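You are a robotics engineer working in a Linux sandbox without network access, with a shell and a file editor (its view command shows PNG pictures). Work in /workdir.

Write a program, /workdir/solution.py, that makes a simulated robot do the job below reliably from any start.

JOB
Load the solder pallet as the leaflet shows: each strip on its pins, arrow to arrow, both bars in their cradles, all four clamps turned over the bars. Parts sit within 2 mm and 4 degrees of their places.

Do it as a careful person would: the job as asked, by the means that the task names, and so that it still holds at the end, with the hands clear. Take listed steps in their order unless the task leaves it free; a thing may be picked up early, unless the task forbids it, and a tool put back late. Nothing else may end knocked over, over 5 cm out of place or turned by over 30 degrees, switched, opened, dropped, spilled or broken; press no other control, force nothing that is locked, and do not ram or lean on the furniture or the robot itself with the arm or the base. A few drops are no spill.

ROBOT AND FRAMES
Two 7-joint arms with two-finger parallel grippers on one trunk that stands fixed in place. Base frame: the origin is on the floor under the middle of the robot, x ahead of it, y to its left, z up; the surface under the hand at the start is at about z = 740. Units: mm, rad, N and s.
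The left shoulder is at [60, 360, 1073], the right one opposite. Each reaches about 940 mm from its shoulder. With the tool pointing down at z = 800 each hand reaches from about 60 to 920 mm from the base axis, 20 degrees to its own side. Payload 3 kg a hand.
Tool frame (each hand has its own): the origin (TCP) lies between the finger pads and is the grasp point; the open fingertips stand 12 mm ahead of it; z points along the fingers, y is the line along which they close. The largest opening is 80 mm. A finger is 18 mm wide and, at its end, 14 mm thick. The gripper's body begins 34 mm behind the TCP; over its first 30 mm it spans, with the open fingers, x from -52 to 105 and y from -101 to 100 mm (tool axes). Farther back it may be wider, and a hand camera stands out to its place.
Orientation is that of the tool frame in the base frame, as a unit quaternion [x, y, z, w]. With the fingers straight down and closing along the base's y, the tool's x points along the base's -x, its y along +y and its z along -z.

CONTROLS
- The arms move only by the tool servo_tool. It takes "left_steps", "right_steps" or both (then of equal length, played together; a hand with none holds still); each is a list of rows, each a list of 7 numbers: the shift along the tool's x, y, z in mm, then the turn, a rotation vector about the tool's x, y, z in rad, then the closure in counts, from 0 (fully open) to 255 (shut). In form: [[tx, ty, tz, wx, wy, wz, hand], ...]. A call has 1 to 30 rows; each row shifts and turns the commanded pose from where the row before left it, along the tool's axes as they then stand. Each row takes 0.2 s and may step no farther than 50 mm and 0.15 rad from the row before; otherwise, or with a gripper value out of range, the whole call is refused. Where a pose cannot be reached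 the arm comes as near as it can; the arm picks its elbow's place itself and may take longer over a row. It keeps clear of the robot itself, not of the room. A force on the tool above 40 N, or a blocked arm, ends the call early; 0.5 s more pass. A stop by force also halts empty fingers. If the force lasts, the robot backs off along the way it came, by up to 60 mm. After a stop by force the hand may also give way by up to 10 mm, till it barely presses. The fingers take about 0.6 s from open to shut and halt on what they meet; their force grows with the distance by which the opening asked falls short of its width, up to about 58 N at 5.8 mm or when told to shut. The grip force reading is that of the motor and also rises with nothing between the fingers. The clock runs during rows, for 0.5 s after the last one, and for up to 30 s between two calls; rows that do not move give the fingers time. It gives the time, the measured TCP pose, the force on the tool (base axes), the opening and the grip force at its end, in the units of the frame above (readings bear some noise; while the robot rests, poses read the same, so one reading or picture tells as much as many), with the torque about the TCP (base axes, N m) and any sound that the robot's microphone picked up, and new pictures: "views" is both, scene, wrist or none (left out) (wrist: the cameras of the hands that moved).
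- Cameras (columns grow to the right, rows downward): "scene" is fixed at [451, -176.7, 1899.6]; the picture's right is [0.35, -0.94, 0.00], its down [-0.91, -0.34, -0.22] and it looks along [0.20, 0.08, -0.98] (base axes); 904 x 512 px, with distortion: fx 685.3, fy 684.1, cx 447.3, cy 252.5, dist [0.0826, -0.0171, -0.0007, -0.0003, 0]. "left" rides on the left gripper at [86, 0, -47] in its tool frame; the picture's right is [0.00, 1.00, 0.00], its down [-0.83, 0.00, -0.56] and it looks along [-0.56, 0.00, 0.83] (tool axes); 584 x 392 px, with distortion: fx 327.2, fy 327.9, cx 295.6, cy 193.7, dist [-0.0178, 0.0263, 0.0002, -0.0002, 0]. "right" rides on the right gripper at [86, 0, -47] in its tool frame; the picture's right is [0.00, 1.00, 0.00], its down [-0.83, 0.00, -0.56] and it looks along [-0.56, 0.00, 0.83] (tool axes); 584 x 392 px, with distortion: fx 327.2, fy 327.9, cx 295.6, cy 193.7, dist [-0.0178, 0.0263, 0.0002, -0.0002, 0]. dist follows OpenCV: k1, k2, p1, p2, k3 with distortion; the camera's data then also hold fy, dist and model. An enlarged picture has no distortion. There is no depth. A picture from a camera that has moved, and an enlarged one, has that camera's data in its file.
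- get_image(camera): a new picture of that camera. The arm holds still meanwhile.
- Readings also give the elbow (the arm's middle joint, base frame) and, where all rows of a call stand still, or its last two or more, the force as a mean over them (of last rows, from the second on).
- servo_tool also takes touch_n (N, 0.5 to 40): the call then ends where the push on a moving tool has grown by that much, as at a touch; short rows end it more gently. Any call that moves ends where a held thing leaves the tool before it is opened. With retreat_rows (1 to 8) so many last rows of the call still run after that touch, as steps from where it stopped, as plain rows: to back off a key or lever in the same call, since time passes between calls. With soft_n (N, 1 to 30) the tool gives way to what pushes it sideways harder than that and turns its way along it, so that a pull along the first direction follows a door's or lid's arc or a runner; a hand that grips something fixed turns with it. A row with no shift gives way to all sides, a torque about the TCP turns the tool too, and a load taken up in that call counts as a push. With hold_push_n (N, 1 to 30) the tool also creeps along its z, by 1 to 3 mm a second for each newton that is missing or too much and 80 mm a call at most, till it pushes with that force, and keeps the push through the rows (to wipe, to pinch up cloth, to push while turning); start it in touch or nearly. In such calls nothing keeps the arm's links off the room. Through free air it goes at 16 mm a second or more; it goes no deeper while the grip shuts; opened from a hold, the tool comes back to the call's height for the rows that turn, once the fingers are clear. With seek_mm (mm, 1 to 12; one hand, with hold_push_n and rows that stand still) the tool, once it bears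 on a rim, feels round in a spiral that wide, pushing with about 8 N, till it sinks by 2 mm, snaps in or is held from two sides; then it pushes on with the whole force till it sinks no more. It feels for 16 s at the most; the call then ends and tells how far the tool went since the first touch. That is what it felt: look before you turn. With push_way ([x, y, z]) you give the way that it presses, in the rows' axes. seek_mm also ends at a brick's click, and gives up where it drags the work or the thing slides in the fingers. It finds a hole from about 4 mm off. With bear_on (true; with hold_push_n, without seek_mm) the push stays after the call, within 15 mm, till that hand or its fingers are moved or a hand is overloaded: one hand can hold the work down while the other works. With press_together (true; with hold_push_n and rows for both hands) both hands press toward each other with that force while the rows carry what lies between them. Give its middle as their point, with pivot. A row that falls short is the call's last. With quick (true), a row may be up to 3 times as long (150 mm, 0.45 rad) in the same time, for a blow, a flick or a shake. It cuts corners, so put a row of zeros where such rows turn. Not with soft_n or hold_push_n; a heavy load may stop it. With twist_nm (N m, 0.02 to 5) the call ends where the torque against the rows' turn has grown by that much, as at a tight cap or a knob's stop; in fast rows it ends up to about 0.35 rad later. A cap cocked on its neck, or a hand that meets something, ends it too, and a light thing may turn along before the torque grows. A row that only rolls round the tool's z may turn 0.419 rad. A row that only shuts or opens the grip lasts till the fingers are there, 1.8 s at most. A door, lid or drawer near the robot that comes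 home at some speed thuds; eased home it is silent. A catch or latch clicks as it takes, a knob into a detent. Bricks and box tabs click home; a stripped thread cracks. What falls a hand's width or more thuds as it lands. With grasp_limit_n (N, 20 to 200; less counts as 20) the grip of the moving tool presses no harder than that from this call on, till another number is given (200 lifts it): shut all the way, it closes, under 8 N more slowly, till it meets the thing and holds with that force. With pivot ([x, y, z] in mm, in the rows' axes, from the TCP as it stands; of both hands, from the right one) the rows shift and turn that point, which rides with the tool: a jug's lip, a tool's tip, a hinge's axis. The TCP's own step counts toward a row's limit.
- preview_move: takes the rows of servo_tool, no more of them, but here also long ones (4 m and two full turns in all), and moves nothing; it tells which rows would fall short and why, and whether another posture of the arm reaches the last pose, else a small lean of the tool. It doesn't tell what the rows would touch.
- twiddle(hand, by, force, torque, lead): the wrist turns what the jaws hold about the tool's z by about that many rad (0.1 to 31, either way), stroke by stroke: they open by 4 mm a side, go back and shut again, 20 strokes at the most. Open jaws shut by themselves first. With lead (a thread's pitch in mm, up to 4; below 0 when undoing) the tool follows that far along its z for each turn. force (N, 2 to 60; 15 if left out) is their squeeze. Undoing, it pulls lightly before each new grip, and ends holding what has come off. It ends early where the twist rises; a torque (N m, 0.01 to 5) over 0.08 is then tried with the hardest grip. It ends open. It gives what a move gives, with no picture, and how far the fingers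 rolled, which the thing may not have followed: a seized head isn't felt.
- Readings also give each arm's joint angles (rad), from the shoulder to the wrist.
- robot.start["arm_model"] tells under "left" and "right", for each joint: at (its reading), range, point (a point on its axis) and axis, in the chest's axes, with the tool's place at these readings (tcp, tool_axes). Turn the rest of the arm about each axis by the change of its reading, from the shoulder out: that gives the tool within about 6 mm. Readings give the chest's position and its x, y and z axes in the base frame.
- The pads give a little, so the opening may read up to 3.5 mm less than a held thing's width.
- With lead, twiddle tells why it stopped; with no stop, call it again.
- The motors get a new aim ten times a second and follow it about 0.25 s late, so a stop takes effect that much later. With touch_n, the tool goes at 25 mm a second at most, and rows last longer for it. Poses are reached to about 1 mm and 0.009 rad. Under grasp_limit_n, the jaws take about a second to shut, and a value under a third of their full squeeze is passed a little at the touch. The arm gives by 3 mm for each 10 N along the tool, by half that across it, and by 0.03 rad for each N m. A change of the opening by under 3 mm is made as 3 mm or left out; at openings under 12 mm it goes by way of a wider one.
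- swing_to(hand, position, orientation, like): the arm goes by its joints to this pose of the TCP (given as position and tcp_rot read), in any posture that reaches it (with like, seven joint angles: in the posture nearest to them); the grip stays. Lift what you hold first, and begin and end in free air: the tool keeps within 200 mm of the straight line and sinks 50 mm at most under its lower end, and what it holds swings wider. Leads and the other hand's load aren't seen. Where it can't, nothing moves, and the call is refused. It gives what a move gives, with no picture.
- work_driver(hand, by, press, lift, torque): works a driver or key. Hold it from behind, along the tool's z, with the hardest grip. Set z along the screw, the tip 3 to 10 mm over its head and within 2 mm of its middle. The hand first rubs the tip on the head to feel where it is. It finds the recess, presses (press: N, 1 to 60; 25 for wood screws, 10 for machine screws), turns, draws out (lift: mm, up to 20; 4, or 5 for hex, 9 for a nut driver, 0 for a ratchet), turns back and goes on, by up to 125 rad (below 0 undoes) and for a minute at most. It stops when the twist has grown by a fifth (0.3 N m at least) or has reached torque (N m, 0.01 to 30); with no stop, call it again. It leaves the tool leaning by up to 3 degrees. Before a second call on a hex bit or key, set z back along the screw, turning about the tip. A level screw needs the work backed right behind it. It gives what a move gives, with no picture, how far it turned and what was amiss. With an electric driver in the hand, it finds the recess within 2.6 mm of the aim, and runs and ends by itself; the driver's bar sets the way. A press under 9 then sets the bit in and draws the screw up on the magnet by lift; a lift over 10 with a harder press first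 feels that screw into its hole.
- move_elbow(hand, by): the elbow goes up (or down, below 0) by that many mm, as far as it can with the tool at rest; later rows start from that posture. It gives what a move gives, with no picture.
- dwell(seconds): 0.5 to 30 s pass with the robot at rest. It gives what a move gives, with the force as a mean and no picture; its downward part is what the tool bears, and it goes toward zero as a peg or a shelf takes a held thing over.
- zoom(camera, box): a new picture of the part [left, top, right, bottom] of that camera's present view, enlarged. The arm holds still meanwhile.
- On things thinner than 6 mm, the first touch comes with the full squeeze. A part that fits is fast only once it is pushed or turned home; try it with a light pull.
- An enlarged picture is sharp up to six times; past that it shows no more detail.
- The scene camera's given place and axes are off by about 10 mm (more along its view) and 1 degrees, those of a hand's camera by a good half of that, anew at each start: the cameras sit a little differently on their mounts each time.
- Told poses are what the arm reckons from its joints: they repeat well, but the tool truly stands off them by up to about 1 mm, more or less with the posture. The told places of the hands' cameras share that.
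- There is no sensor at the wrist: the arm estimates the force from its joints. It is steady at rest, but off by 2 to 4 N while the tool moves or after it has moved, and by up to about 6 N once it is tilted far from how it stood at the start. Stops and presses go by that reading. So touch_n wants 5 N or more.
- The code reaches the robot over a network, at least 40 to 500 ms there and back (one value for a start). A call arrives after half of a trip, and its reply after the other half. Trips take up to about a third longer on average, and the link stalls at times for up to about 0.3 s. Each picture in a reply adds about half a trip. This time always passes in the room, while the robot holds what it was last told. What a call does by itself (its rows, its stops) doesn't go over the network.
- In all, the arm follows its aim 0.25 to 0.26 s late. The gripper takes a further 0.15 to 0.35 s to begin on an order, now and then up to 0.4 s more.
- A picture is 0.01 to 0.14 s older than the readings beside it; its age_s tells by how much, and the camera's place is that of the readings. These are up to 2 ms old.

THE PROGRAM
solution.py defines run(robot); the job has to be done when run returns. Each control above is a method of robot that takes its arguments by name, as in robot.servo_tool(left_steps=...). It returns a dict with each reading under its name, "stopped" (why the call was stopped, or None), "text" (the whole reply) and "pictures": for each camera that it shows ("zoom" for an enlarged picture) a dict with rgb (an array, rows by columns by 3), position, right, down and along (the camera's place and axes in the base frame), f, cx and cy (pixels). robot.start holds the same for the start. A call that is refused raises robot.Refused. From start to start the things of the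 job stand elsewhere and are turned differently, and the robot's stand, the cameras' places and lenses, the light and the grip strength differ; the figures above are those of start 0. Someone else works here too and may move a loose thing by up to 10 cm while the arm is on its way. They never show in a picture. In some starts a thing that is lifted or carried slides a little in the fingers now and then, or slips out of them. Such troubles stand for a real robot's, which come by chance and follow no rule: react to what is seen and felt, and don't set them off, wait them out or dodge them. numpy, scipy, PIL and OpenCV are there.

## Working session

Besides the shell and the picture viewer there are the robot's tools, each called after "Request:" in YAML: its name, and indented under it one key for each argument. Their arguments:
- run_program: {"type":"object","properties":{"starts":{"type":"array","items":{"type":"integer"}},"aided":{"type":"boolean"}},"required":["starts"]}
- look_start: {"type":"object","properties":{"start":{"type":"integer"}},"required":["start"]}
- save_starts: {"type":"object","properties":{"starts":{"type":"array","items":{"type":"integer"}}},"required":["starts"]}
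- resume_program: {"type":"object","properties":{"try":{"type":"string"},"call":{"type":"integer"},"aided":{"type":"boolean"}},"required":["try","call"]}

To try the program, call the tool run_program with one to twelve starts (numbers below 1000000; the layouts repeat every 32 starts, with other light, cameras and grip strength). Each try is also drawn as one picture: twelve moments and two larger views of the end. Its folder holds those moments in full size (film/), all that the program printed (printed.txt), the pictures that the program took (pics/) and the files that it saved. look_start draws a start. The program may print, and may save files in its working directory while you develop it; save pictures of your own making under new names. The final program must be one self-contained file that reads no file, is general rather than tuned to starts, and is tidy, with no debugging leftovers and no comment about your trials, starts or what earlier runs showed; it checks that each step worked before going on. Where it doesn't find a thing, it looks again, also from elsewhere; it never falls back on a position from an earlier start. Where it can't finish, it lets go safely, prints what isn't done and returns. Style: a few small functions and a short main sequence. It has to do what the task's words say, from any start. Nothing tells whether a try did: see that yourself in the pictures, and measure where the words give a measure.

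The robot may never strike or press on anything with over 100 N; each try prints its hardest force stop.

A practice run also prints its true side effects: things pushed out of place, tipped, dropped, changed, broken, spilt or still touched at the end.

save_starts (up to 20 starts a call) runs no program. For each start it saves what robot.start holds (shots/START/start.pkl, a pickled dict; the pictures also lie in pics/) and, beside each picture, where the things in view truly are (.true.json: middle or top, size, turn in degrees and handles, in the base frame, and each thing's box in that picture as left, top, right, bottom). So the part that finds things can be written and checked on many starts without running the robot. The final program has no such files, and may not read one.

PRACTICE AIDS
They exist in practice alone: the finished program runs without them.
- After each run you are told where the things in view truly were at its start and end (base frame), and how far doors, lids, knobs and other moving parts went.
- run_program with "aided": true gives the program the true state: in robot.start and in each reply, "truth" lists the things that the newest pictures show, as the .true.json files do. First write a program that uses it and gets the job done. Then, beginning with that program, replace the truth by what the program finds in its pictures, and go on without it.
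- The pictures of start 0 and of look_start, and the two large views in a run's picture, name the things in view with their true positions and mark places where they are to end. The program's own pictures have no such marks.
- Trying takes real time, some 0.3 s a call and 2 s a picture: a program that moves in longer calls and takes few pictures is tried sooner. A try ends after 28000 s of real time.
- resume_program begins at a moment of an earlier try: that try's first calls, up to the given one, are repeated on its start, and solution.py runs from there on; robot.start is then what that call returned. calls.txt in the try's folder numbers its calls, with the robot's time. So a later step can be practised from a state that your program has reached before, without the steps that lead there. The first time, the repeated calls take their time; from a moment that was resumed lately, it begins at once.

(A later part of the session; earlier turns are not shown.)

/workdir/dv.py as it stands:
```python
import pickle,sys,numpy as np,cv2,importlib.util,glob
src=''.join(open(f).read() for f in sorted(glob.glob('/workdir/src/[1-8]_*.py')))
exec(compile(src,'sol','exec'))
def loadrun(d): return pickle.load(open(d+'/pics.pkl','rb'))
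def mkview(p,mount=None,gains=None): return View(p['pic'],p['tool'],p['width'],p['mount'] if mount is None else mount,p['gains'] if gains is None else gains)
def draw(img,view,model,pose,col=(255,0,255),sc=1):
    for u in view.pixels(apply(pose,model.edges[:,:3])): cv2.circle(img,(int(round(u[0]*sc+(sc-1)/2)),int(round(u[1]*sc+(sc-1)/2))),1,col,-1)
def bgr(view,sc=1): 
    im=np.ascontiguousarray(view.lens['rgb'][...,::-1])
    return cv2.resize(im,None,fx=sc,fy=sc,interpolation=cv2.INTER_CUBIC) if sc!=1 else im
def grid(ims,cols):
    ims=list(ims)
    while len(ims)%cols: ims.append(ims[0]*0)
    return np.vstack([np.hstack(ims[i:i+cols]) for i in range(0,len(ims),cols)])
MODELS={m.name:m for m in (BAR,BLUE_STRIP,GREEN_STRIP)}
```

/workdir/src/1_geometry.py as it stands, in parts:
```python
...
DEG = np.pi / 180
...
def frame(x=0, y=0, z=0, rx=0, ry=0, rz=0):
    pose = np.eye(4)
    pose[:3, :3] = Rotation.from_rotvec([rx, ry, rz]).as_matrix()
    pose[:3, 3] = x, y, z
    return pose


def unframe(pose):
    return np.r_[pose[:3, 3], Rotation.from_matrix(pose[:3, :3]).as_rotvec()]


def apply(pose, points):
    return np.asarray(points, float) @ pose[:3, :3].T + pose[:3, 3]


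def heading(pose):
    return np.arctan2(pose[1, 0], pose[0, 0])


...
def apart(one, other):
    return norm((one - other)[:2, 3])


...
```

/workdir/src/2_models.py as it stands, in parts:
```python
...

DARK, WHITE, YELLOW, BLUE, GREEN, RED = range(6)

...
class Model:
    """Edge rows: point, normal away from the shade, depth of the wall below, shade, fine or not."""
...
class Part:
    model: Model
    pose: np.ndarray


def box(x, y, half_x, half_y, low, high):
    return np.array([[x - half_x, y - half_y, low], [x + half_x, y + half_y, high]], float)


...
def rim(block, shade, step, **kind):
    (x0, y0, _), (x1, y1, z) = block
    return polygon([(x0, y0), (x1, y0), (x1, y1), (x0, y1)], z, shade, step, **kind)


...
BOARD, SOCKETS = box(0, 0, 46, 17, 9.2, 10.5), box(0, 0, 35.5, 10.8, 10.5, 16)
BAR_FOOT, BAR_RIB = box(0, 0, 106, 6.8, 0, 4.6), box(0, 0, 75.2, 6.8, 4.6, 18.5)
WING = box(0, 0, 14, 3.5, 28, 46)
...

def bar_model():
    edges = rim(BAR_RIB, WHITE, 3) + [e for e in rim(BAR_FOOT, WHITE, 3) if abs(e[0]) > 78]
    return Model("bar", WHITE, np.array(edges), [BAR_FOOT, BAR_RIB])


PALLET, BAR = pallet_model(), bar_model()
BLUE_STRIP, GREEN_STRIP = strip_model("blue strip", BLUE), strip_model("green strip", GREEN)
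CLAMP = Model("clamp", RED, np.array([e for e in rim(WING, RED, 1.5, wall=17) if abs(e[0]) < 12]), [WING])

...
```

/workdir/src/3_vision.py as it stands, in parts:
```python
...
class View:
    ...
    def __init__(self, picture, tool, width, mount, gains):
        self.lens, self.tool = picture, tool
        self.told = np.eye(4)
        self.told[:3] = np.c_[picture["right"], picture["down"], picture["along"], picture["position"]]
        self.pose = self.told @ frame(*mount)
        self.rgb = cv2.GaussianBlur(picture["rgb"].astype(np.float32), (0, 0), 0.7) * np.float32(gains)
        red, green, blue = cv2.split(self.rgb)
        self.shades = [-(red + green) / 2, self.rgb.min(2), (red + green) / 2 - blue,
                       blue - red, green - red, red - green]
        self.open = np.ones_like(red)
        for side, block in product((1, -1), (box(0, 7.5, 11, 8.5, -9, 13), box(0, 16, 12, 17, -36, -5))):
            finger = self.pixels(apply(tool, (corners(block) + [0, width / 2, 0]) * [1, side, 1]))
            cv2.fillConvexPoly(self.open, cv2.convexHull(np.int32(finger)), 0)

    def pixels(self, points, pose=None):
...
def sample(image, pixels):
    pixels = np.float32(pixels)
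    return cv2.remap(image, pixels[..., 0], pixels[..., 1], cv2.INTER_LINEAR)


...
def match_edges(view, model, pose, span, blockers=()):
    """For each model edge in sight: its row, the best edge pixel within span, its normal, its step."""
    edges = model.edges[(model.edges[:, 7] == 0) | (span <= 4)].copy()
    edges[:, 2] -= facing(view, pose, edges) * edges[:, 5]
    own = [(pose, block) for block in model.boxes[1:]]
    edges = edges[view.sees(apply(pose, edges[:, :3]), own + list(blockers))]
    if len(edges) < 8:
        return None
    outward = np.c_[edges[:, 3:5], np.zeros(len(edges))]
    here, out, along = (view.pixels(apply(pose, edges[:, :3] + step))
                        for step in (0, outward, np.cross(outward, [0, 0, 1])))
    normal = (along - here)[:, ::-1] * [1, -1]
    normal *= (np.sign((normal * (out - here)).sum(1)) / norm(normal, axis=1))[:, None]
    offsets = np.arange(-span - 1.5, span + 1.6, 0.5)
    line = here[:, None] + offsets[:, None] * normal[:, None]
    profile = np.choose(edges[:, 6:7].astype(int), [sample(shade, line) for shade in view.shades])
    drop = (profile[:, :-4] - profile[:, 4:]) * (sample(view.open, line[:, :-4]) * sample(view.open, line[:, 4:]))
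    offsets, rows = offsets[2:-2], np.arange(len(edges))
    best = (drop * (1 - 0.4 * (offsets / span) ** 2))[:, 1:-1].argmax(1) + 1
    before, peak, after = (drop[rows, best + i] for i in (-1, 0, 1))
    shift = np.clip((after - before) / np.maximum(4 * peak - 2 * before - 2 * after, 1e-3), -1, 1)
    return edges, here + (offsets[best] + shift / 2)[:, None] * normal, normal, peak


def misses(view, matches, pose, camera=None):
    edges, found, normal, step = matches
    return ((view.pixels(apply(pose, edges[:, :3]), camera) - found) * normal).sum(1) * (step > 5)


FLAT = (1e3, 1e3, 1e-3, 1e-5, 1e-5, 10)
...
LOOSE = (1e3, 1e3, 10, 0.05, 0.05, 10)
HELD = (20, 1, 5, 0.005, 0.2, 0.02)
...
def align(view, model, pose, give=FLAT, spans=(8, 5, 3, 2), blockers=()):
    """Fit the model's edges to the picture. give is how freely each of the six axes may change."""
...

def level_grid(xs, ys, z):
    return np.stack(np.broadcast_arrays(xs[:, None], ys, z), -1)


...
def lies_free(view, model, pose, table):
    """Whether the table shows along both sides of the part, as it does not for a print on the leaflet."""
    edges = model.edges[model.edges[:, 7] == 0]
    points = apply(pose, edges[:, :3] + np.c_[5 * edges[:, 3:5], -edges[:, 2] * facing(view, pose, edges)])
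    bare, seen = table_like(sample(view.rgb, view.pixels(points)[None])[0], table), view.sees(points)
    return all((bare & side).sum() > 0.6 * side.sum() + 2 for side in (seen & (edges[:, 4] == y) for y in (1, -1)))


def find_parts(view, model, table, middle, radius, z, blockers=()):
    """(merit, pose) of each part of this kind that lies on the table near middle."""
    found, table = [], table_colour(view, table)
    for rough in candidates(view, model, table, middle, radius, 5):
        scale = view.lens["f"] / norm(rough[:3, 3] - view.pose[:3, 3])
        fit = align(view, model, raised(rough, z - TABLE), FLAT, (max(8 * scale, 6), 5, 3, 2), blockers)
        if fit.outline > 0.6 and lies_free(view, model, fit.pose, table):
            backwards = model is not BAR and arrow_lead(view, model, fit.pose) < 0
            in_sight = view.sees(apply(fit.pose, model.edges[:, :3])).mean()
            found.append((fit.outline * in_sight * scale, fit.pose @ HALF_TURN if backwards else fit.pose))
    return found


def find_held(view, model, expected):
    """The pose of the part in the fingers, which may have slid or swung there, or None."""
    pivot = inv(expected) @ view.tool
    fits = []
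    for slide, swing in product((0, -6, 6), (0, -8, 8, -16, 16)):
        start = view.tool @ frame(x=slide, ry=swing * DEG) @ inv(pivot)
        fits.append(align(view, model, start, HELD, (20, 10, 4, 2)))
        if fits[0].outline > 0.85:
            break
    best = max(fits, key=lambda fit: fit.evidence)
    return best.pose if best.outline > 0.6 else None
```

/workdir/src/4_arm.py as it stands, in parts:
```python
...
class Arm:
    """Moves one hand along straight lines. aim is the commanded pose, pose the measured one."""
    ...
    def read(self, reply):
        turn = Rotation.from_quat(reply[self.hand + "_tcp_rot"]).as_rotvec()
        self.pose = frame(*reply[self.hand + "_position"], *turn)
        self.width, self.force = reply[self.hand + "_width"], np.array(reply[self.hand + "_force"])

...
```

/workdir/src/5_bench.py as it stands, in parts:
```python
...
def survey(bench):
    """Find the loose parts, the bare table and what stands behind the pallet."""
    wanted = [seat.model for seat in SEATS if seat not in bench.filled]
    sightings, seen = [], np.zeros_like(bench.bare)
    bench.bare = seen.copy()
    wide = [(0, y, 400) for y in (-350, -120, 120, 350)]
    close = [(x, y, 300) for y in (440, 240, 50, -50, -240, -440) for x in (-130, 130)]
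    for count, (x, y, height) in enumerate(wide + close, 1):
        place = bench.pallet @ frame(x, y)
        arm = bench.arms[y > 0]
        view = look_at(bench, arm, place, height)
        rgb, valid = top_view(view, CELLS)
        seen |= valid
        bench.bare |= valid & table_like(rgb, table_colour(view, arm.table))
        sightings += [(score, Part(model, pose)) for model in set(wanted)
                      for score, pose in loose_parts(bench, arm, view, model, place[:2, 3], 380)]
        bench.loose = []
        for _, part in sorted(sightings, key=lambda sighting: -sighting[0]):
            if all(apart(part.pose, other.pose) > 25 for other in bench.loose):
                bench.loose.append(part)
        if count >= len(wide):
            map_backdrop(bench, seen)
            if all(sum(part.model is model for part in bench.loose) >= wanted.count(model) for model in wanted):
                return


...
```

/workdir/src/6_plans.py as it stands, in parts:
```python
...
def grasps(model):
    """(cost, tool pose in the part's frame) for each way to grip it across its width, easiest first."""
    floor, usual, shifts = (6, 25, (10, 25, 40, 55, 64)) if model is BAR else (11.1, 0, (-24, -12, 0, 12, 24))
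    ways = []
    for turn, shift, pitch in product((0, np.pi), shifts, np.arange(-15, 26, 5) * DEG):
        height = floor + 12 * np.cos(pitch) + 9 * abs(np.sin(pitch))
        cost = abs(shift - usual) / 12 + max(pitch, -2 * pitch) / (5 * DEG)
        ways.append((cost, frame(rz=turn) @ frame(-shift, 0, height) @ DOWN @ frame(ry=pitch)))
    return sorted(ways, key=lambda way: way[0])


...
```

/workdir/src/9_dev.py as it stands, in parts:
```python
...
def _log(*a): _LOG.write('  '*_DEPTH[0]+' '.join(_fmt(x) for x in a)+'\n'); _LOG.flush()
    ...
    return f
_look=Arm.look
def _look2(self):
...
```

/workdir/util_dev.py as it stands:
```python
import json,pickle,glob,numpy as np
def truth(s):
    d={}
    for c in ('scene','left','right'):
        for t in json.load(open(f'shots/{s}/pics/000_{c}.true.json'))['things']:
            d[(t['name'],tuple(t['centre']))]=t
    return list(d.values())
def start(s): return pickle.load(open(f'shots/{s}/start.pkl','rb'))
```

View /workdir/pics/t7.png

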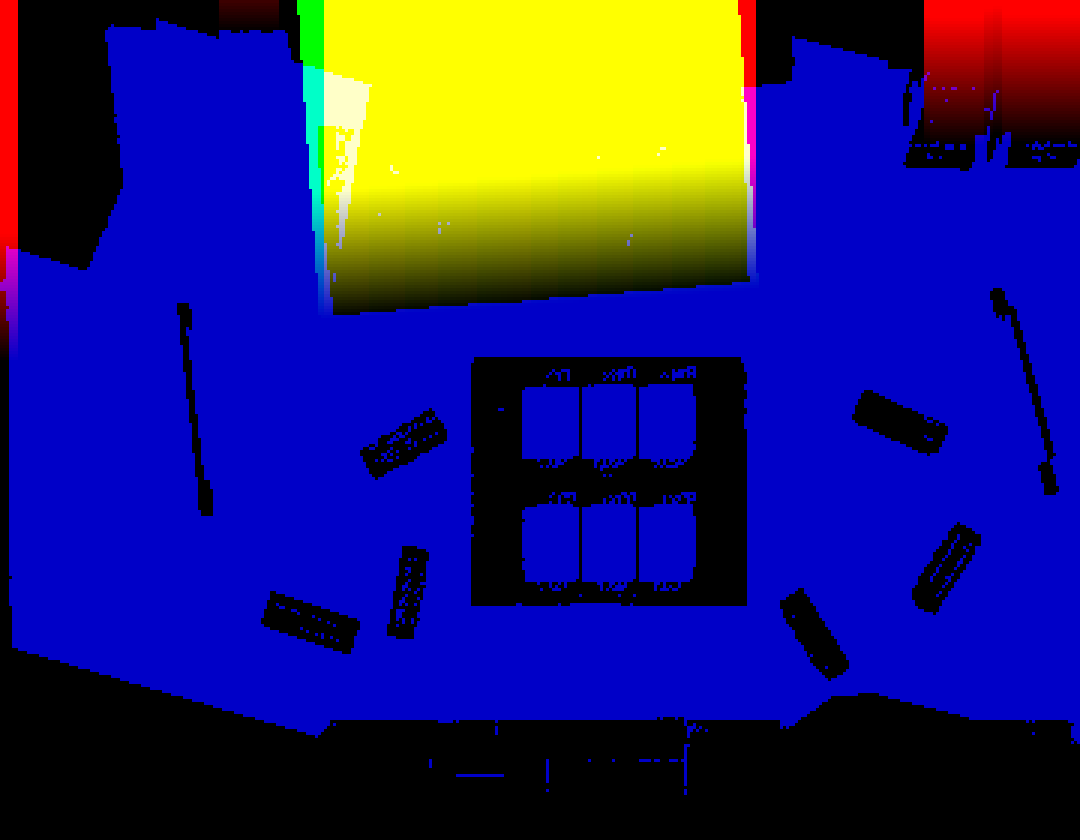

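```bash
cd /workdir && cat > t8.py <<'EOF'
from dv import *
R=loadrun('runs/010_start2'); ims=[]
for i,mid in ((42,(756,-584)),(43,(740,242))):
    p=R['pics'][i]; v=mkview(p); im=bgr(v,4)
    for sc,P in find_parts(v,BAR,p['table'],mid,40,p['pallet'][2,3]):
        print(P[:3,3],np.degrees(heading(P))); draw(im,v,BAR,P,sc=4)
        f=align(v,BAR,P,LOOSE,(3,2)); print(unframe(inv(P)@f.pose).round(3))
    ims.append(im[:1300,1000:1500])
p=R['pics'][44]; v=mkview(p); im=bgr(v,4); draw(im,v,BAR,p['tool']@inv(p['grasp']),sc=4); ims.append(im[268:,900:1500])
print(unframe(p['grasp']))
cv2.imwrite('pics/t8.png',np.hstack(ims))
EOF
python3 t8.py; sed -n 289,305p runs/010_start2/log.txt | cut -c1-150
```

```text
[ 750.84272878 -586.27249534  739.54550508] 15.23614295758468
[ 2.119e+00  1.580e-01 -4.686e+00  3.000e-03  1.000e-03  1.000e-03]
[739.52153386 241.99951222 739.54550557] 6.417905276118233
[-0.509 -0.216 -0.611 -0.01   0.008  0.   ]
[ 6.42445403e+01 -2.45349565e-01  1.92544950e+01  3.12342930e+00
  3.20096990e-03 -2.73634796e-01]
  <plan Carry(left bar[740.4 242.4 739.5 h6.5 t0.0] [64.0 -0.0 19.4 h180.0 t10.0] c7.2 None) 0.1s
  >pick  Carry(left bar[740.4 242.4 739.5 h6.5 t0.0] [64.0 -0.0 19.4 h180.0 t10.0] c7.2 None)
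    .141 r [380.7 -431.5 1048.6 h0.5 t0.4] w 22.40 F [-1.8, -0.1, 0.1] j [-0.1, -0.7, -0.1, 2.8, -0.1, 1.1, -0.2] t 270.70 
    .142 l [803.3 250.3 849.4 h-173.5 t10.1] w 21.80 F [-0.6, -0.4, 0.9] j [0.0, 1.1, 0.2, 0.9, -0.2, 1.3, -2.8] t 278.10 
    .143 l [803.3 250.4 849.5 h-173.4 t10.0] w 21.80 F [-0.6, -0.5, 0.8] j [0.0, 1.1, 0.2, 0.9, -0.2, 1.3, -2.8] t 279.00 
      pic 43
    <spot_again True 0.2s
    .145 l [808.1 249.6 781.7 h-173.4 t10.1] w 21.80 F [0.0, 1.0, 1.7] j [0.0, 1.2, 0.2, 0.8, -0.2, 1.3, -2.8] t 281.70 
    err [0.02, 0.13, -0.79, 0.21, -0.11, -0.14]
    .146 l [808.1 249.7 758.0 h-173.5 t10.0] w 21.80 F [-0.5, 0.4, -0.2] j [0.0, 1.3, 0.2, 0.8, -0.2, 1.3, -2.8] t 284.30 
    .147 l [808.2 249.5 758.8 h-173.5 t10.0] w 13.40 F [-2.1, 0.8, 1.7] j [0.0, 1.3, 0.2, 0.8, -0.2, 1.3, -2.8] t 285.60 
    .148 l [808.1 249.4 783.9 h-173.5 t9.9] w 13.40 F [-0.4, -0.6, -1.7] j [0.0, 1.2, 0.2, 0.8, -0.2, 1.3, -2.8] t 287.10 
  <pick True 0.3s
  >seat_part  left bar[60.0 0.0 19.0 h90.0 t0.0]
    .149 l [724.1 -105.4 819.3 h-90.4 t10.3] w 13.40 F [0.2, 1.0, -1.3] j [0.5, 1.2, 0.1, 0.9, 0.1, 1.0, -1.1] t 291.60 
    pic 44
      fit bar [723.4 -160.9 799.5 h89.4 t4.3] 0.68 0.00 0 827
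```

View /workdir/pics/t8.png

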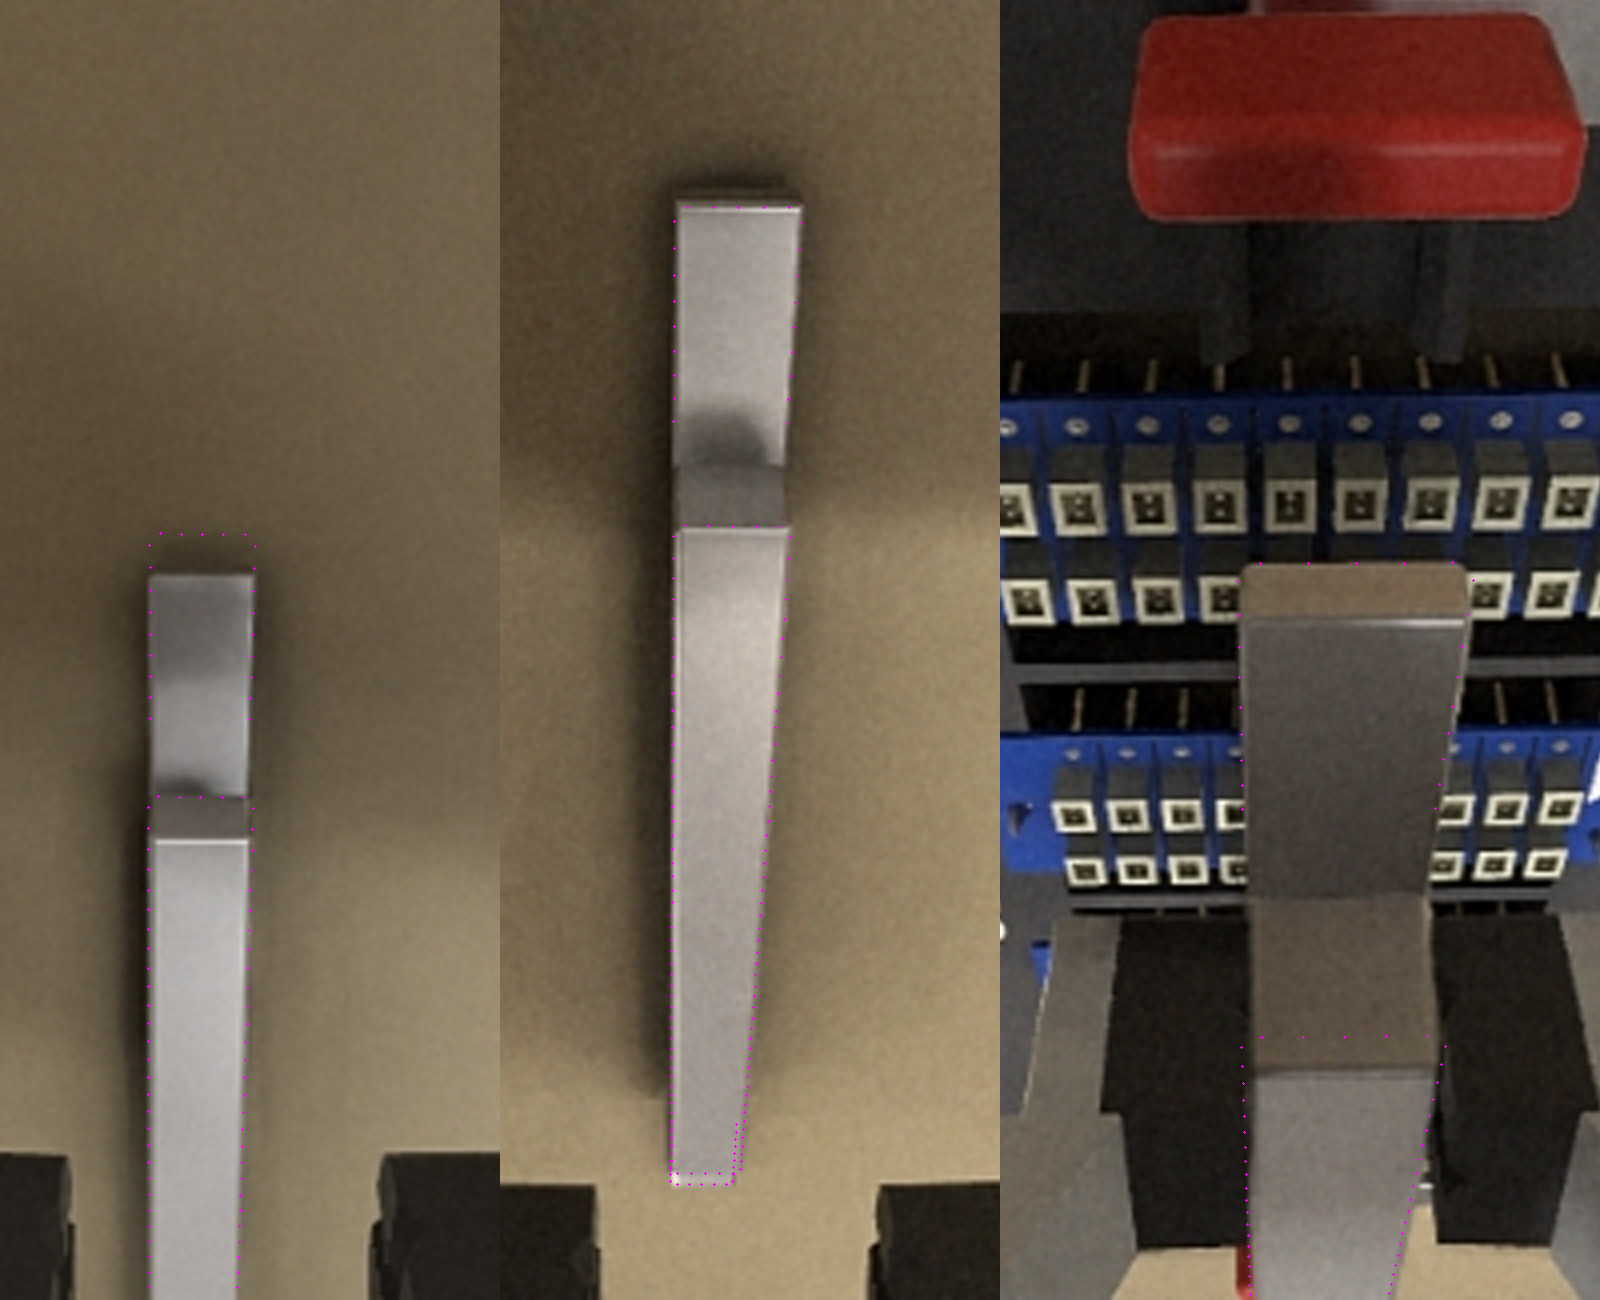

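```bash
cd /workdir && python3 -c "
from util_dev import *
print([t for t in truth(2) if 'bar' in t['name']])"; cat > t8.py <<'EOF'
from dv import *
R=loadrun('runs/010_start2'); ims=[]
L=[(106,0),(106,4.6),(75.2,4.6),(75.2,18.5),(-75.2,18.5)]
for i,P in ((42,frame(756,-584.9,739.55,rz=(15.24+180)*DEG)),(43,frame(739.5,242,739.55,rz=6.42*DEG)),(44,None),(45,None),(48,None)):
    p=R['pics'][i]; v=mkview(p)
    if P is None: P=p['tool']@inv(R['pics'][44]['grasp'])
    px=v.pixels(apply(P,[(x,0,z) for x,z in L])); print(i,px[:,1].round(1))
    rows=np.arange(5,388,.25); line=np.interp(rows,px[:,1],px[:,0])
    prof=np.mean([sample(v.rgb,np.c_[line+d,rows][None])[0] for d in range(-6,7,2)],0)
    g=norm(prof[8:]-prof[:-8],axis=1); r=rows[4:-4]
    pk=[k for k in range(8,len(g)-8) if g[k]==g[k-8:k+9].max() and g[k]>9]
    print('   ',[(float(r[k]),int(g[k])) for k in pk])
EOF
python3 t8.py
```

```text
[{'name': 'hold-down bar', 'centre': [740.0, 242.0, 749.0], 'size': [212.0, 14.0, 19.0], 'yaw': -174.0, 'tilt': 0, 'foot_top_z': [740.0, 759.0], 'box': [561, 173, 595, 248]}, {'name': 'hold-down bar', 'centre': [756.0, -585.0, 749.0], 'size': [212.0, 14.0, 19.0], 'yaw': -165.0, 'tilt': 0, 'foot_top_z': [740.0, 759.0], 'box': [-4, 181, 59, 253]}]
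42 [141.  143.2 197.2 208.2 400. ]
    [(133.0, 10), (143.0, 73), (147.0, 10), (169.0, 19), (194.0, 40), (209.0, 127)]
43 [ 47.2  51.4 114.9 131.  292.9]
    [(43.0, 19), (51.0, 128), (102.25, 32), (116.0, 15), (121.0, 12), (131.0, 90), (136.0, 13), (148.0, 9), (293.0, 27), (296.0, 39), (368.0, 87), (380.0, 99)]
44 [193.  207.3 279.  325.8 435.4]
    [(60.0, 91), (69.0, 21), (105.0, 10), (122.0, 39), (148.0, 10), (165.0, 22), (170.0, 21), (174.0, 31), (177.0, 21), (186.0, 59), (199.0, 89), (207.0, 105), (223.0, 28), (291.0, 26), (334.0, 38)]
45 [194.1 208.4 279.8 326.7 435.8]
    [(37.0, 51), (40.0, 86), (51.0, 39), (111.0, 67), (135.0, 14), (151.0, 14), (158.0, 22), (161.0, 26), (165.0, 21), (175.0, 69), (188.0, 92), (199.0, 77), (208.0, 30), (219.0, 21), (223.0, 18), (291.0, 21), (335.0, 38)]
48 [193.6 207.8 279.3 326.2 435.5]
    [(9.0, 51), (12.0, 55), (15.0, 82), (25.0, 15), (59.0, 10), (94.0, 53), (122.0, 14), (141.0, 27), (147.0, 26), (150.0, 31), (154.0, 28), (165.0, 60), (168.0, 53), (172.0, 14), (176.0, 65), (179.0, 95), (191.0, 73), (202.0, 109), (216.0, 55), (291.0, 26), (334.0, 44), (364.0, 9)]
```

```bash
cd /workdir && python3 - <<'EOF'
p='src/2_models.py'; s=open(p).read()
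s=s.replace("DARK, WHITE, YELLOW, BLUE, GREEN, RED = range(6)","DARK, WHITE, YELLOW, BLUE, GREEN, RED, METAL = range(7)")
s=s.replace("box(0, 0, 106, 6.8, 0, 4.6), box(0, 0, 75.2, 6.8, 4.6, 18.5)","box(0, 0, 106, 6.8, 0, 4.9), box(0, 0, 75, 6.8, 4.9, 18.9)")
old=s[s.index('def bar_model'):s.index('PALLET, BAR =')]
s=s.replace(old,'''def bar_model():
    edges = rim(BAR_RIB, WHITE, 3) + [e for e in rim(BAR_FOOT, WHITE, 3) if abs(e[0]) > 78]
    edges += [[end * block[1, 0], y, z, end, 0, 0, METAL, True]
              for block in (BAR_FOOT, BAR_RIB) for z in block[:, 2] for end in (1, -1) for y in range(-5, 6)]
    return Model("bar", WHITE, np.array(edges), [BAR_FOOT, BAR_RIB])


''')
open(p,'w').write(s)

p='src/3_vision.py'; s=open(p).read()
s=s.replace("blue - red, green - red, red - green]","blue - red, green - red, red - green, blue]")
s=s.replace("own = [(pose, block) for block in model.boxes[1:]]","own = [(pose, block) for block in model.boxes[model is PALLET:]]")
s=s.replace('''    offsets, rows = offsets[2:-2]''','''    drop = np.where(edges[:, 6:7] == METAL, abs(drop), drop)
    offsets, rows = offsets[2:-2]''')
s=s.replace('''def level_grid(''','''def support(view, model, pose):
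    """How well the picture's edges lie at the model's fine marks."""
    matches = match_edges(view, model, pose, 1.5)
    if matches is None:
        return 0
    return (np.clip(matches[3], 0, 25) * matches[0][:, 7] / np.hypot(1, misses(view, matches, pose))).sum()


def lengthwise(view, model, pose, reach):
    """The pose, shifted along the part to where its cross edges show best."""
    return max((pose @ frame(x) for x in np.arange(-reach, reach, 0.5)), key=lambda p: support(view, model, p))


def level_grid(''')
s=s.replace('''        if fit.outline > 0.6 and lies_free(view, model, fit.pose, table):
''','''        if fit.outline > 0.6 and lies_free(view, model, fit.pose, table):
            if model is BAR:
                fit = align(view, model, lengthwise(view, model, fit.pose, 30), FLAT, (2, 2))
''')
old=s[s.index('    pivot = inv(expected)'):]
s=s.replace(old,'''    if model is BAR:
        fit = align(view, model, lengthwise(view, model, expected, 20), (20, 1, 1, 0.005, 0.02, 0.02), (3, 2))
        return fit.pose if fit.detail > 0.4 else None
'''+old)
open(p,'w').write(s)

p='src/5_bench.py'; s=open(p).read()
s=s.replace('''            if all(apart(part.pose, other.pose) > 25 for other in bench.loose):''','''            if not any(other.covers(part.pose) for other in bench.loose):''')
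open(p,'w').write(s)
p='src/2_models.py'; s=open(p).read()
s=s.replace('''    pose: np.ndarray

''','''    pose: np.ndarray

    def covers(self, pose):
        return (abs(apply(inv(self.pose), pose[:3, 3])[:2]) < self.model.boxes[0][1, :2] + 8).all()

''',1)
open(p,'w').write(s)

p='src/6_plans.py'; s=open(p).read()
s=s.replace("(10, 25, 40, 55, 64)","(10, 25, 40, 55)")
open(p,'w').write(s)

p='src/9_dev.py'; s=open(p).read()
s=s.replace("_look=Arm.look","""_cg=check_grip
def check_grip(arm,view):
    g=arm.grasp; r=_cg(arm,view)
    if r is not None:
        e=unframe(inv(arm.grasp)@g); _log('slide',arm.held,np.r_[(inv(arm.grasp)-inv(g))[:3,3],np.degrees(e[3:])])
    return r
_look=Arm.look""")
open(p,'w').write(s)
EOF
cat > t8.py <<'EOF'
from dv import *
R=loadrun('runs/010_start2')
for i,mid in ((42,(756,-584)),(43,(740,242))):
    p=R['pics'][i]; v=mkview(p)
    for sc,P in find_parts(v,BAR,p['table'],mid,40,p['pallet'][2,3]): print(P[:3,3],np.degrees(heading(P)))
for i in (44,45,46,47,48):
    p=R['pics'][i]; v=mkview(p); E=p['tool']@inv(R['pics'][44]['grasp'])
    print([int(support(v,BAR,E@frame(x))) for x in np.arange(-10,10,1)])
    P=find_held(v,BAR,E); print(unframe(inv(E)@P).round(3))
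    f=align(v,BAR,P,HELD,(3,2)); print('  ',unframe(inv(E)@f.pose).round(3),f.outline,f.detail)
EOF
python3 t8.py; python3 t_plan.py | grep -i 'fail\|bar'; ./build.sh
```

```text
[ 756.03399929 -584.86278961  739.54550456] 15.232380069715866
[739.75294553 242.04471599 739.54550728] 6.413408497296963
[209, 110, 125, 188, 347, 611, 436, 265, 323, 242, 303, 315, 348, 320, 205, 157, 316, 329, 195, 218]
[-5.46e+00  2.19e-01  2.45e-01  0.00e+00  7.00e-03 -2.00e-03]
   [-7.468e+00  4.490e-01  3.295e+00  1.000e-03  5.500e-02 -3.000e-03] 0.6176470588235294 0.9534883720930233
[156, 224, 117, 141, 233, 474, 437, 334, 268, 239, 190, 264, 381, 394, 268, 211, 350, 295, 171, 181]
[-5.172e+00  3.600e-02  6.290e-01 -0.000e+00  1.100e-02 -5.000e-03]
   [-7.464e+00  3.350e-01  4.817e+00 -0.000e+00  7.500e-02 -6.000e-03] 0.6666666666666666 0.9761904761904762
[216, 190, 127, 192, 325, 568, 475, 328, 285, 211, 204, 232, 380, 393, 250, 205, 302, 352, 172, 182]
[-5.015e+00  2.910e-01  6.480e-01 -0.000e+00  9.000e-03 -4.000e-03]
   [-7.122e+00  7.650e-01  4.601e+00 -1.000e-03  6.800e-02 -7.000e-03] 0.6764705882352942 0.926829268292683
[141, 173, 342, 186, 207, 261, 528, 425, 289, 252, 246, 257, 208, 314, 368, 257, 200, 279, 357, 186]
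[-3.229e+00 -3.920e-01  2.870e-01  0.000e+00 -1.000e-03 -1.000e-03]
   [-7.306e+00 -1.960e-01  8.925e+00 -0.000e+00  1.250e-01 -1.000e-03] 0.5333333333333333 1.0
[123, 200, 357, 178, 223, 230, 606, 614, 424, 176, 250, 476, 337, 283, 233, 401, 356, 162, 254, 444]
[-1.896  0.085  0.711  0.    -0.     0.003]
   [-4.391e+00  3.190e-01  4.151e+00 -0.000e+00  5.300e-02  1.000e-03] 0.71875 0.75
20 0.1s l r r r r l r DRAGl bar(-29,40) l[f1 s55 p0]
1204 solution.py
```

Request:
run_program:
  starts: [2,9,13,30]

```text
start 2: the program ran to its end; ended at 1341 s after 685 calls; force stops 0; side effects: none; picture: runs/011_start2/film.png
truly, at the start (base frame, mm): green socket strip middle [556.0, 30.0, 748.0], turned -100.0 degrees; green socket strip middle [723.0, -461.0, 748.0], turned 155.0 degrees; green socket strip middle [703.0, 33.0, 748.0], turned 30.0 degrees; blue socket strip middle [515.0, -373.0, 748.0], turned 122.0 degrees; blue socket strip middle [527.0, 128.0, 748.0], turned -19.0 degrees; blue socket strip middle [580.0, -502.0, 748.0], turned 57.0 degrees; hold-down bar middle [740.0, 242.0, 749.0], turned -174.0 degrees; hold-down bar middle [756.0, -585.0, 749.0], turned -165.0 degrees; front right turn clamp middle [608.0, -289.0, 774.0], turned to 0.0 degrees (shut 0.0, open 90.0); front left turn clamp middle [608.0, -51.0, 774.0], turned to 0.0 degrees (shut 0.0, open 90.0); black solder pallet middle [665.0, -170.0, 752.0], turned -90.0 degrees; back right turn clamp middle [728.0, -289.0, 774.0], turned to 0.0 degrees (shut 0.0, open 90.0); back left turn clamp middle [728.0, -51.0, 774.0], turned to 0.0 degrees (shut 0.0, open 90.0); leaflet middle [942.0, -94.0, 873.0], turned -86.0 degrees
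truly, at the end (base frame, mm): green socket strip middle [605.0, -112.0, 751.0], turned -90.0 degrees; green socket strip middle [605.0, -228.0, 751.0], turned -90.0 degrees; green socket strip middle [605.0, -169.0, 751.0], turned -90.0 degrees; blue socket strip middle [725.0, -170.0, 751.0], turned -90.0 degrees; blue socket strip middle [725.0, -112.0, 751.0], turned -90.0 degrees; blue socket strip middle [725.0, -228.0, 751.0], turned -90.0 degrees; hold-down bar middle [605.0, -169.0, 769.0], turned -90.0 degrees; hold-down bar middle [725.0, -170.0, 769.0], turned -90.0 degrees; front right turn clamp middle [607.0, -289.0, 774.0], turned to 0.0 degrees (shut 0.0, open 90.0)
truly, parts that move: front right turn clamp turns from 0 (shut) to 90 (open) degrees: 0 at the start, 0 to 0 on the way, 0 at the end; front left turn clamp turns from 0 (shut) to 90 (open) degrees: 0 at the start, 0 to 0 on the way, 0 at the end; back right turn clamp turns from 0 (shut) to 90 (open) degrees: 0 at the start, 0 to 0 on the way, 0 at the end; back left turn clamp turns from 0 (shut) to 90 (open) degrees: 0 at the start, 0 to 0 on the way, 0 at the end
Not done: a bar could not be put in its place

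start 9: the program ran to its end; ended at 1456 s after 692 calls; force stops 0; side effects: none; picture: runs/011_start9/film.png
truly, at the start (base frame, mm): green socket strip middle [724.0, 32.0, 748.0], turned -175.0 degrees; green socket strip middle [805.0, -411.0, 748.0], turned 85.0 degrees; green socket strip middle [629.0, -4.0, 748.0], turned -21.0 degrees; blue socket strip middle [514.0, -612.0, 748.0], turned -121.0 degrees; blue socket strip middle [615.0, 193.0, 748.0], turned -98.0 degrees; blue socket strip middle [629.0, -418.0, 748.0], turned 85.0 degrees; hold-down bar middle [505.0, -76.0, 749.0], turned 98.0 degrees; hold-down bar middle [819.0, -523.0, 749.0], turned 32.0 degrees; front right turn clamp middle [608.0, -339.0, 774.0], turned to 0.0 degrees (shut 0.0, open 90.0); back right turn clamp middle [728.0, -339.0, 774.0], turned to 0.0 degrees (shut 0.0, open 90.0); black solder pallet middle [665.0, -220.0, 752.0], turned -90.0 degrees; front left turn clamp middle [608.0, -101.0, 774.0], turned to 0.0 degrees (shut 0.0, open 90.0); back left turn clamp middle [728.0, -101.0, 774.0], turned to 0.0 degrees (shut 0.0, open 90.0)
truly, at the end (base frame, mm): green socket strip middle [605.0, -220.0, 751.0], turned -90.0 degrees; green socket strip middle [605.0, -278.0, 751.0], turned -90.0 degrees; green socket strip middle [605.0, -162.0, 751.0], turned -90.0 degrees; blue socket strip middle [725.0, -278.0, 751.0], turned -90.0 degrees; blue socket strip middle [725.0, -220.0, 751.0], turned -90.0 degrees; blue socket strip middle [725.0, -162.0, 751.0], turned -90.0 degrees; hold-down bar middle [505.0, -76.0, 749.0], turned 98.0 degrees; hold-down bar middle [819.0, -523.0, 749.0], turned 32.0 degrees; front right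 turn clamp middle [608.0, -339.0, 774.0], turned to 0.0 degrees (shut 0.0, open 90.0)
truly, parts that move: front right turn clamp turns from 0 (shut) to 90 (open) degrees: 0 at the start, 0 to 0 on the way, 0 at the end; back right turn clamp turns from 0 (shut) to 90 (open) degrees: 0 at the start, 0 to 0 on the way, 0 at the end; front left turn clamp turns from 0 (shut) to 90 (open) degrees: 0 at the start, 0 to 0 on the way, 0 at the end; back left turn clamp turns from 0 (shut) to 90 (open) degrees: 0 at the start, 0 to 0 on the way, 0 at the end
Not done: a green strip could not be put in its place

start 13: the program ran to its end; ended at 1290 s after 583 calls; force stops 0; side effects: none; picture: runs/011_start13/film.png
truly, at the start (base frame, mm): green socket strip middle [646.0, 84.0, 748.0], turned 164.0 degrees; green socket strip middle [669.0, -358.0, 748.0], turned -146.0 degrees; green socket strip middle [725.0, 215.0, 748.0], turned -80.0 degrees; blue socket strip middle [507.0, -530.0, 748.0], turned -98.0 degrees; blue socket strip middle [530.0, 83.0, 748.0], turned -46.0 degrees; blue socket strip middle [768.0, -350.0, 748.0], turned 16.0 degrees; hold-down bar middle [627.0, 256.0, 749.0], turned 101.0 degrees; hold-down bar middle [724.0, -458.0, 749.0], turned -10.0 degrees; front right turn clamp middle [608.0, -239.0, 774.0], turned to 0.0 degrees (shut 0.0, open 90.0); front left turn clamp middle [608.0, -1.0, 774.0], turned to 0.0 degrees (shut 0.0, open 90.0); black solder pallet middle [665.0, -120.0, 752.0], turned -90.0 degrees; back right turn clamp middle [728.0, -239.0, 774.0], turned to 0.0 degrees (shut 0.0, open 90.0); back left turn clamp middle [728.0, -1.0, 774.0], turned to 0.0 degrees (shut 0.0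, open 90.0); leaflet middle [938.0, -108.0, 873.0], turned -89.0 degrees
truly, at the end (base frame, mm): green socket strip middle [646.0, 84.0, 748.0], turned 164.0 degrees; green socket strip middle [669.0, -358.0, 748.0], turned -146.0 degrees; green socket strip middle [725.0, 215.0, 748.0], turned -80.0 degrees; blue socket strip middle [725.0, -178.0, 751.0], turned -90.0 degrees; blue socket strip middle [725.0, -62.0, 751.0], turned -90.0 degrees; blue socket strip middle [725.0, -120.0, 751.0], turned -90.0 degrees; hold-down bar middle [627.0, 256.0, 749.0], turned 101.0 degrees; hold-down bar middle [724.0, -458.0, 749.0], turned -10.0 degrees; front right turn clamp middle [608.0, -239.0, 774.0], turned to 0.0 degrees (shut 0.0, open 90.0)
truly, parts that move: front right turn clamp turns from 0 (shut) to 90 (open) degrees: 0 at the start, 0 to 0 on the way, 0 at the end; front left turn clamp turns from 0 (shut) to 90 (open) degrees: 0 at the start, 0 to 0 on the way, 0 at the end; back right turn clamp turns from 0 (shut) to 90 (open) degrees: 0 at the start, 0 to 0 on the way, 0 at the end; back left turn clamp turns from 0 (shut) to 90 (open) degrees: 0 at the start, 0 to 0 on the way, 0 at the end
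Not done: a blue strip could not be put in its place

start 30: the program ran to its end; ended at 2231 s after 1052 calls; force stops 42, the hardest at 54 N; side effects: none; picture: runs/011_start30/film.png
truly, at the start (base frame, mm): green socket strip middle [452.0, 35.0, 748.0], turned -36.0 degrees; green socket strip middle [429.0, -319.0, 748.0], turned -101.0 degrees; green socket strip middle [626.0, 25.0, 748.0], turned -80.0 degrees; blue socket strip middle [442.0, -410.0, 748.0], turned -101.0 degrees; blue socket strip middle [738.0, 25.0, 748.0], turned -133.0 degrees; blue socket strip middle [695.0, -466.0, 748.0], turned -175.0 degrees; hold-down bar middle [543.0, 212.0, 749.0], turned 22.0 degrees; hold-down bar middle [511.0, -596.0, 749.0], turned 10.0 degrees; front left turn clamp middle [558.0, -101.0, 774.0], turned to 0.0 degrees (shut 0.0, open 90.0); front right turn clamp middle [558.0, -339.0, 774.0], turned to 0.0 degrees (shut 0.0, open 90.0); black solder pallet middle [615.0, -220.0, 752.0], turned -90.0 degrees; back left turn clamp middle [678.0, -101.0, 774.0], turned to 0.0 degrees (shut 0.0, open 90.0); back right turn clamp middle [678.0, -339.0, 774.0], turned to 0.0 degrees (shut 0.0, open 90.0)
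truly, at the end (base frame, mm): green socket strip middle [452.0, 35.0, 748.0], turned -36.0 degrees; green socket strip middle [429.0, -319.0, 748.0], turned -101.0 degrees; green socket strip middle [626.0, 25.0, 748.0], turned -80.0 degrees; blue socket strip middle [751.0, 31.0, 748.0], turned 90.0 degrees; blue socket strip middle [675.0, -162.0, 751.0], turned -90.0 degrees; blue socket strip middle [766.0, -168.0, 754.0], turned -91.0 degrees; hold-down bar middle [543.0, 212.0, 749.0], turned 22.0 degrees; hold-down bar middle [511.0, -596.0, 749.0], turned 10.0 degrees; front right turn clamp middle [558.0, -339.0, 774.0], turned to 0.0 degrees (shut 0.0, open 90.0); back right turn clamp middle [678.0, -339.0, 774.0], turned to 0.0 degrees (shut 0.0, open 90.0); sealed lead carton middle [692.0, 716.0, 1000.0], turned -87.0 degrees; black solder pallet middle [615.0, -220.0, 752.0], turned -90.0 degrees
truly, parts that move: front left turn clamp turns from 0 (shut) to 90 (open) degrees: 0 at the start, 0 to 0 on the way, 0 at the end; front right turn clamp turns from 0 (shut) to 90 (open) degrees: 0 at the start, 0 to 0 on the way, 0 at the end; back left turn clamp turns from 0 (shut) to 90 (open) degrees: 0 at the start, 0 to 0 on the way, 0 at the end; back right turn clamp turns from 0 (shut) to 90 (open) degrees: 0 at the start, 0 to 0 on the way, 0 at the end
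Not done: a blue strip could not be put in its place
```

```bash
cd /workdir && for s in 2 9 13; do echo == $s; grep -n -B5 -m1 'is_seated False' runs/011_start$s/log.txt | cut -c1-150; grep slide runs/011_start$s/log.txt | awk '{$1="";print}' | head -20; done; echo == 30;  grep -v '^ *\.[0-9]* .* t [0-9.]* $\|err\|fit ' runs/011_start30/log.txt | sed -n '20,75p' | cut -c1-220
```

```text
== 2
511-    .239 l [605.3 -149.2 825.9 h-90.2 t0.3] w 18.60 F [-0.7, -0.1, 0.4] j [0.9, 0.9, -0.2, 1.3, 0.2, 0.9, -0.9] t 486.60 
512-  <seat_part True 0.2s
513-  pic 69
514-      fit pallet [665.2 -165.8 740.0 h-0.1 t0.0] 0.71 0.33 7 2010
515-    <track_pallet None 0.0s
516:  <is_seated False 0.0s
 blue strip [-0.51, 0.14, 0.53, 0.04, 0.12, -0.31]
 blue strip [0.04, 0.15, 0.17, -0.01, -0.11, 0.01]
 blue strip [0.66, 0.02, 0.16, 0.04, -0.22, -0.01]
 blue strip [-0.26, -0.44, 0.23, 0.02, -0.07, 0.08]
 blue strip [-0.76, 0.24, 0.42, 0.06, -0.01, -0.09]
 blue strip [-0.08, 0.11, -0.01, 0.03, -0.02, 0.04]
 green strip [-0.65, 0.17, 0.24, 0.05, -0.14, -0.28]
 green strip [-0.11, 0.2, -0.2, 0.01, 0.13, -0.05]
 green strip [-1.02, 0.07, 0.57, 0.02, -0.06, 0.09]
 green strip [-0.15, 0.15, 0.34, -0.05, -0.17, -0.02]
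 green strip [-1.38, -0.5, 0.52, 0.01, -0.08, -0.18]
 green strip [0.4, -0.38, -0.19, 0.01, -0.02, -0.23]
 green strip [-0.22, 0.28, -0.21, 0.0, -0.02, 0.03]
 green strip [-0.05, -0.02, 0.12, 0.0, 0.17, -0.16]
 bar [7.52, -0.58, -0.01, -0.03, 0.53, -0.15]
 bar [-0.15, 0.04, 0.18, -0.01, -0.06, 0.12]
 bar [-0.19, -0.17, 0.35, -0.02, 0.25, -0.09]
 bar [-0.74, 0.34, -0.67, 0.04, -0.58, -0.17]
 bar [0.46, 0.22, -0.15, 0.03, 0.14, -0.11]
 bar [-0.14, 0.0, -0.4, -0.01, -0.42, 0.16]
== 9
 blue strip [-1.8, 0.25, 0.19, -0.03, -0.16, 0.46]
 blue strip [-0.09, -0.17, 0.23, -0.06, 0.05, 0.06]
 blue strip [-0.45, 0.64, 0.64, 0.0, -0.08, 0.49]
 blue strip [-0.09, -0.14, -0.28, -0.01, -0.04, -0.13]
 blue strip [-0.67, 0.46, 0.41, -0.03, -0.07, 0.44]
 blue strip [-0.36, 0.12, -0.03, -0.03, 0.02, 0.05]
 green strip [-0.07, -0.2, 0.35, -0.03, -0.17, 0.14]
 green strip [0.18, 0.66, 0.09, -0.03, -0.08, 0.09]
 green strip [-0.02, 0.32, 0.43, -0.03, 0.21, 0.37]
 green strip [-0.17, -0.07, 0.08, -0.03, 0.02, 0.2]
 green strip [0.91, -0.07, 0.28, -0.01, 1.6, 0.18]
 green strip [-0.91, 0.14, -0.14, -0.01, -0.83, -0.16]
 green strip [0.03, 0.12, -0.67, -0.01, -0.09, 0.01]
 green strip [-0.51, -1.23, 0.54, -0.0, -0.05, -0.09]
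 green strip [-1.93, 0.84, 0.21, -0.02, -0.15, 0.93]
 green strip [-0.14, 0.25, 0.18, -0.03, -0.14, 0.01]
 green strip [-0.8, 0.83, 2.41, 0.02, 1.62, 0.49]
 green strip [0.02, -0.36, -0.0, 0.0, 0.0, 0.21]
== 13
183-  <seat_part True 0.2s
184-  pic 36
185-      fit pallet [663.7 -119.8 739.5 h-0.2 t0.0] 0.49 1.00 64 6077
186-    <track_pallet [663.7 -119.8 739.5 h-0.2 t0.0] 0.0s
187-    fit blue strip [723.3 -177.7 742.3 h-0.1 t0.0] 1.00 1.00 80 6961
188:  <is_seated False 0.1s
 blue strip [-0.64, -0.91, 0.1, -0.05, -0.03, 0.1]
 blue strip [0.01, 0.48, 0.13, 0.01, -0.03, 0.02]
 blue strip [0.24, -0.59, 0.41, -0.05, -0.26, 0.17]
 blue strip [-0.28, -0.04, -0.04, -0.02, -0.12, 0.02]
 blue strip [-0.51, -0.16, 0.26, -0.06, 0.11, 0.63]
 blue strip [-0.15, 0.15, 0.15, -0.02, -0.19, 0.03]
== 30
  <fit_mount 0.26 0.0s
<calibrate None 1.4s
>survey 
  pic 13
  pic 14
  pic 15
  pic 16
<survey None 4.0s
>load  blue strip[60.0 58.0 2.8 h0.0 t0.0]
  <plan Carry(right blue strip[733.9 27.1 739.7 h-42.0 t0.0] [0.0 0.0 23.1 h0.0 t0.0] c0.0 None) 0.0s
  >pick  Carry(right blue strip[733.9 27.1 739.7 h-42.0 t0.0] [0.0 0.0 23.1 h0.0 t0.0] c0.0 None)
      pic 17
    <spot_again True 0.1s
  <pick True 0.2s
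  >seat_part  right blue strip[60.0 58.0 2.8 h0.0 t0.0]
    .46 r [675.7 -163.5 789.8 h0.2 t0.3] w 0.00 F [-0.6, -0.2, 1.6] j [0.2, 0.7, 0.2, 1.8, -0.2, 0.6, 0.4] t 121.30 STOP stopped in row 14 (right hand): the held thing left the tool; the commanded pose is now the measure
    pic 18
  <seat_part False 0.0s
  >set_aside  right
  <set_aside None 0.0s
  >survey 
    pic 19
    pic 20
    pic 21
    pic 22
    pic 23
    pic 24
    pic 25
    pic 26
    pic 27
    pic 28
    pic 29
    pic 30
    pic 31
    pic 32
    pic 33
    pic 34
  <survey None 14.1s
  <plan Carry(right blue strip[695.1 -467.0 739.7 h-85.3 t0.0] [0.0 0.0 23.1 h0.0 t0.0] c0.0 None) 0.0s
  >pick  Carry(right blue strip[695.1 -467.0 739.7 h-85.3 t0.0] [0.0 0.0 23.1 h0.0 t0.0] c0.0 None)
      pic 35
    <spot_again True 0.1s
  <pick True 0.1s
  >seat_part  right blue strip[60.0 58.0 2.8 h0.0 t0.0]
    pic 36
    <find_held [674.3 -163.9 766.1 h-0.6 t0.2] 0.0s
    slide blue strip [0.21, -1.04, 0.78, -0.02, -0.34, 0.17]
    <track_pallet [614.8 -220.4 739.4 h-0.2 t0.0] 0.0s
    .93 r [675.8 -160.8 776.3 h0.5 t0.2] w 20.50 F [-1.3, -0.1, -0.7] j [0.2, 0.7, 0.1, 1.8, -0.2, 0.6, 0.4] t 227.90 STOP stopped in row 7 (right hand): the force on the tool changed by as much as was asked; the command
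    pic 37
    <find_held [674.6 -163.6 766.5 h-0.1 t0.2] 0.0s
    slide blue strip [-0.01, -0.09, -0.37, 0.01, -0.14, 0.02]
    <track_pallet [614.8 -220.5 739.5 h-0.2 t0.0] 0.0s
    .100 r [675.5 -162.2 776.3 h0.1 t0.6] w 20.50 F [-2.3, -0.7, 0.0] j [0.2, 0.7, 0.1, 1.8, -0.1, 0.6, 0.4] t 238.50 STOP stopped in row 7 (right hand): the force on the tool changed by as much as was asked; the command
    pic 38
    <find_held [674.2 -162.0 766.0 h-0.1 t0.0] 0.1s
```

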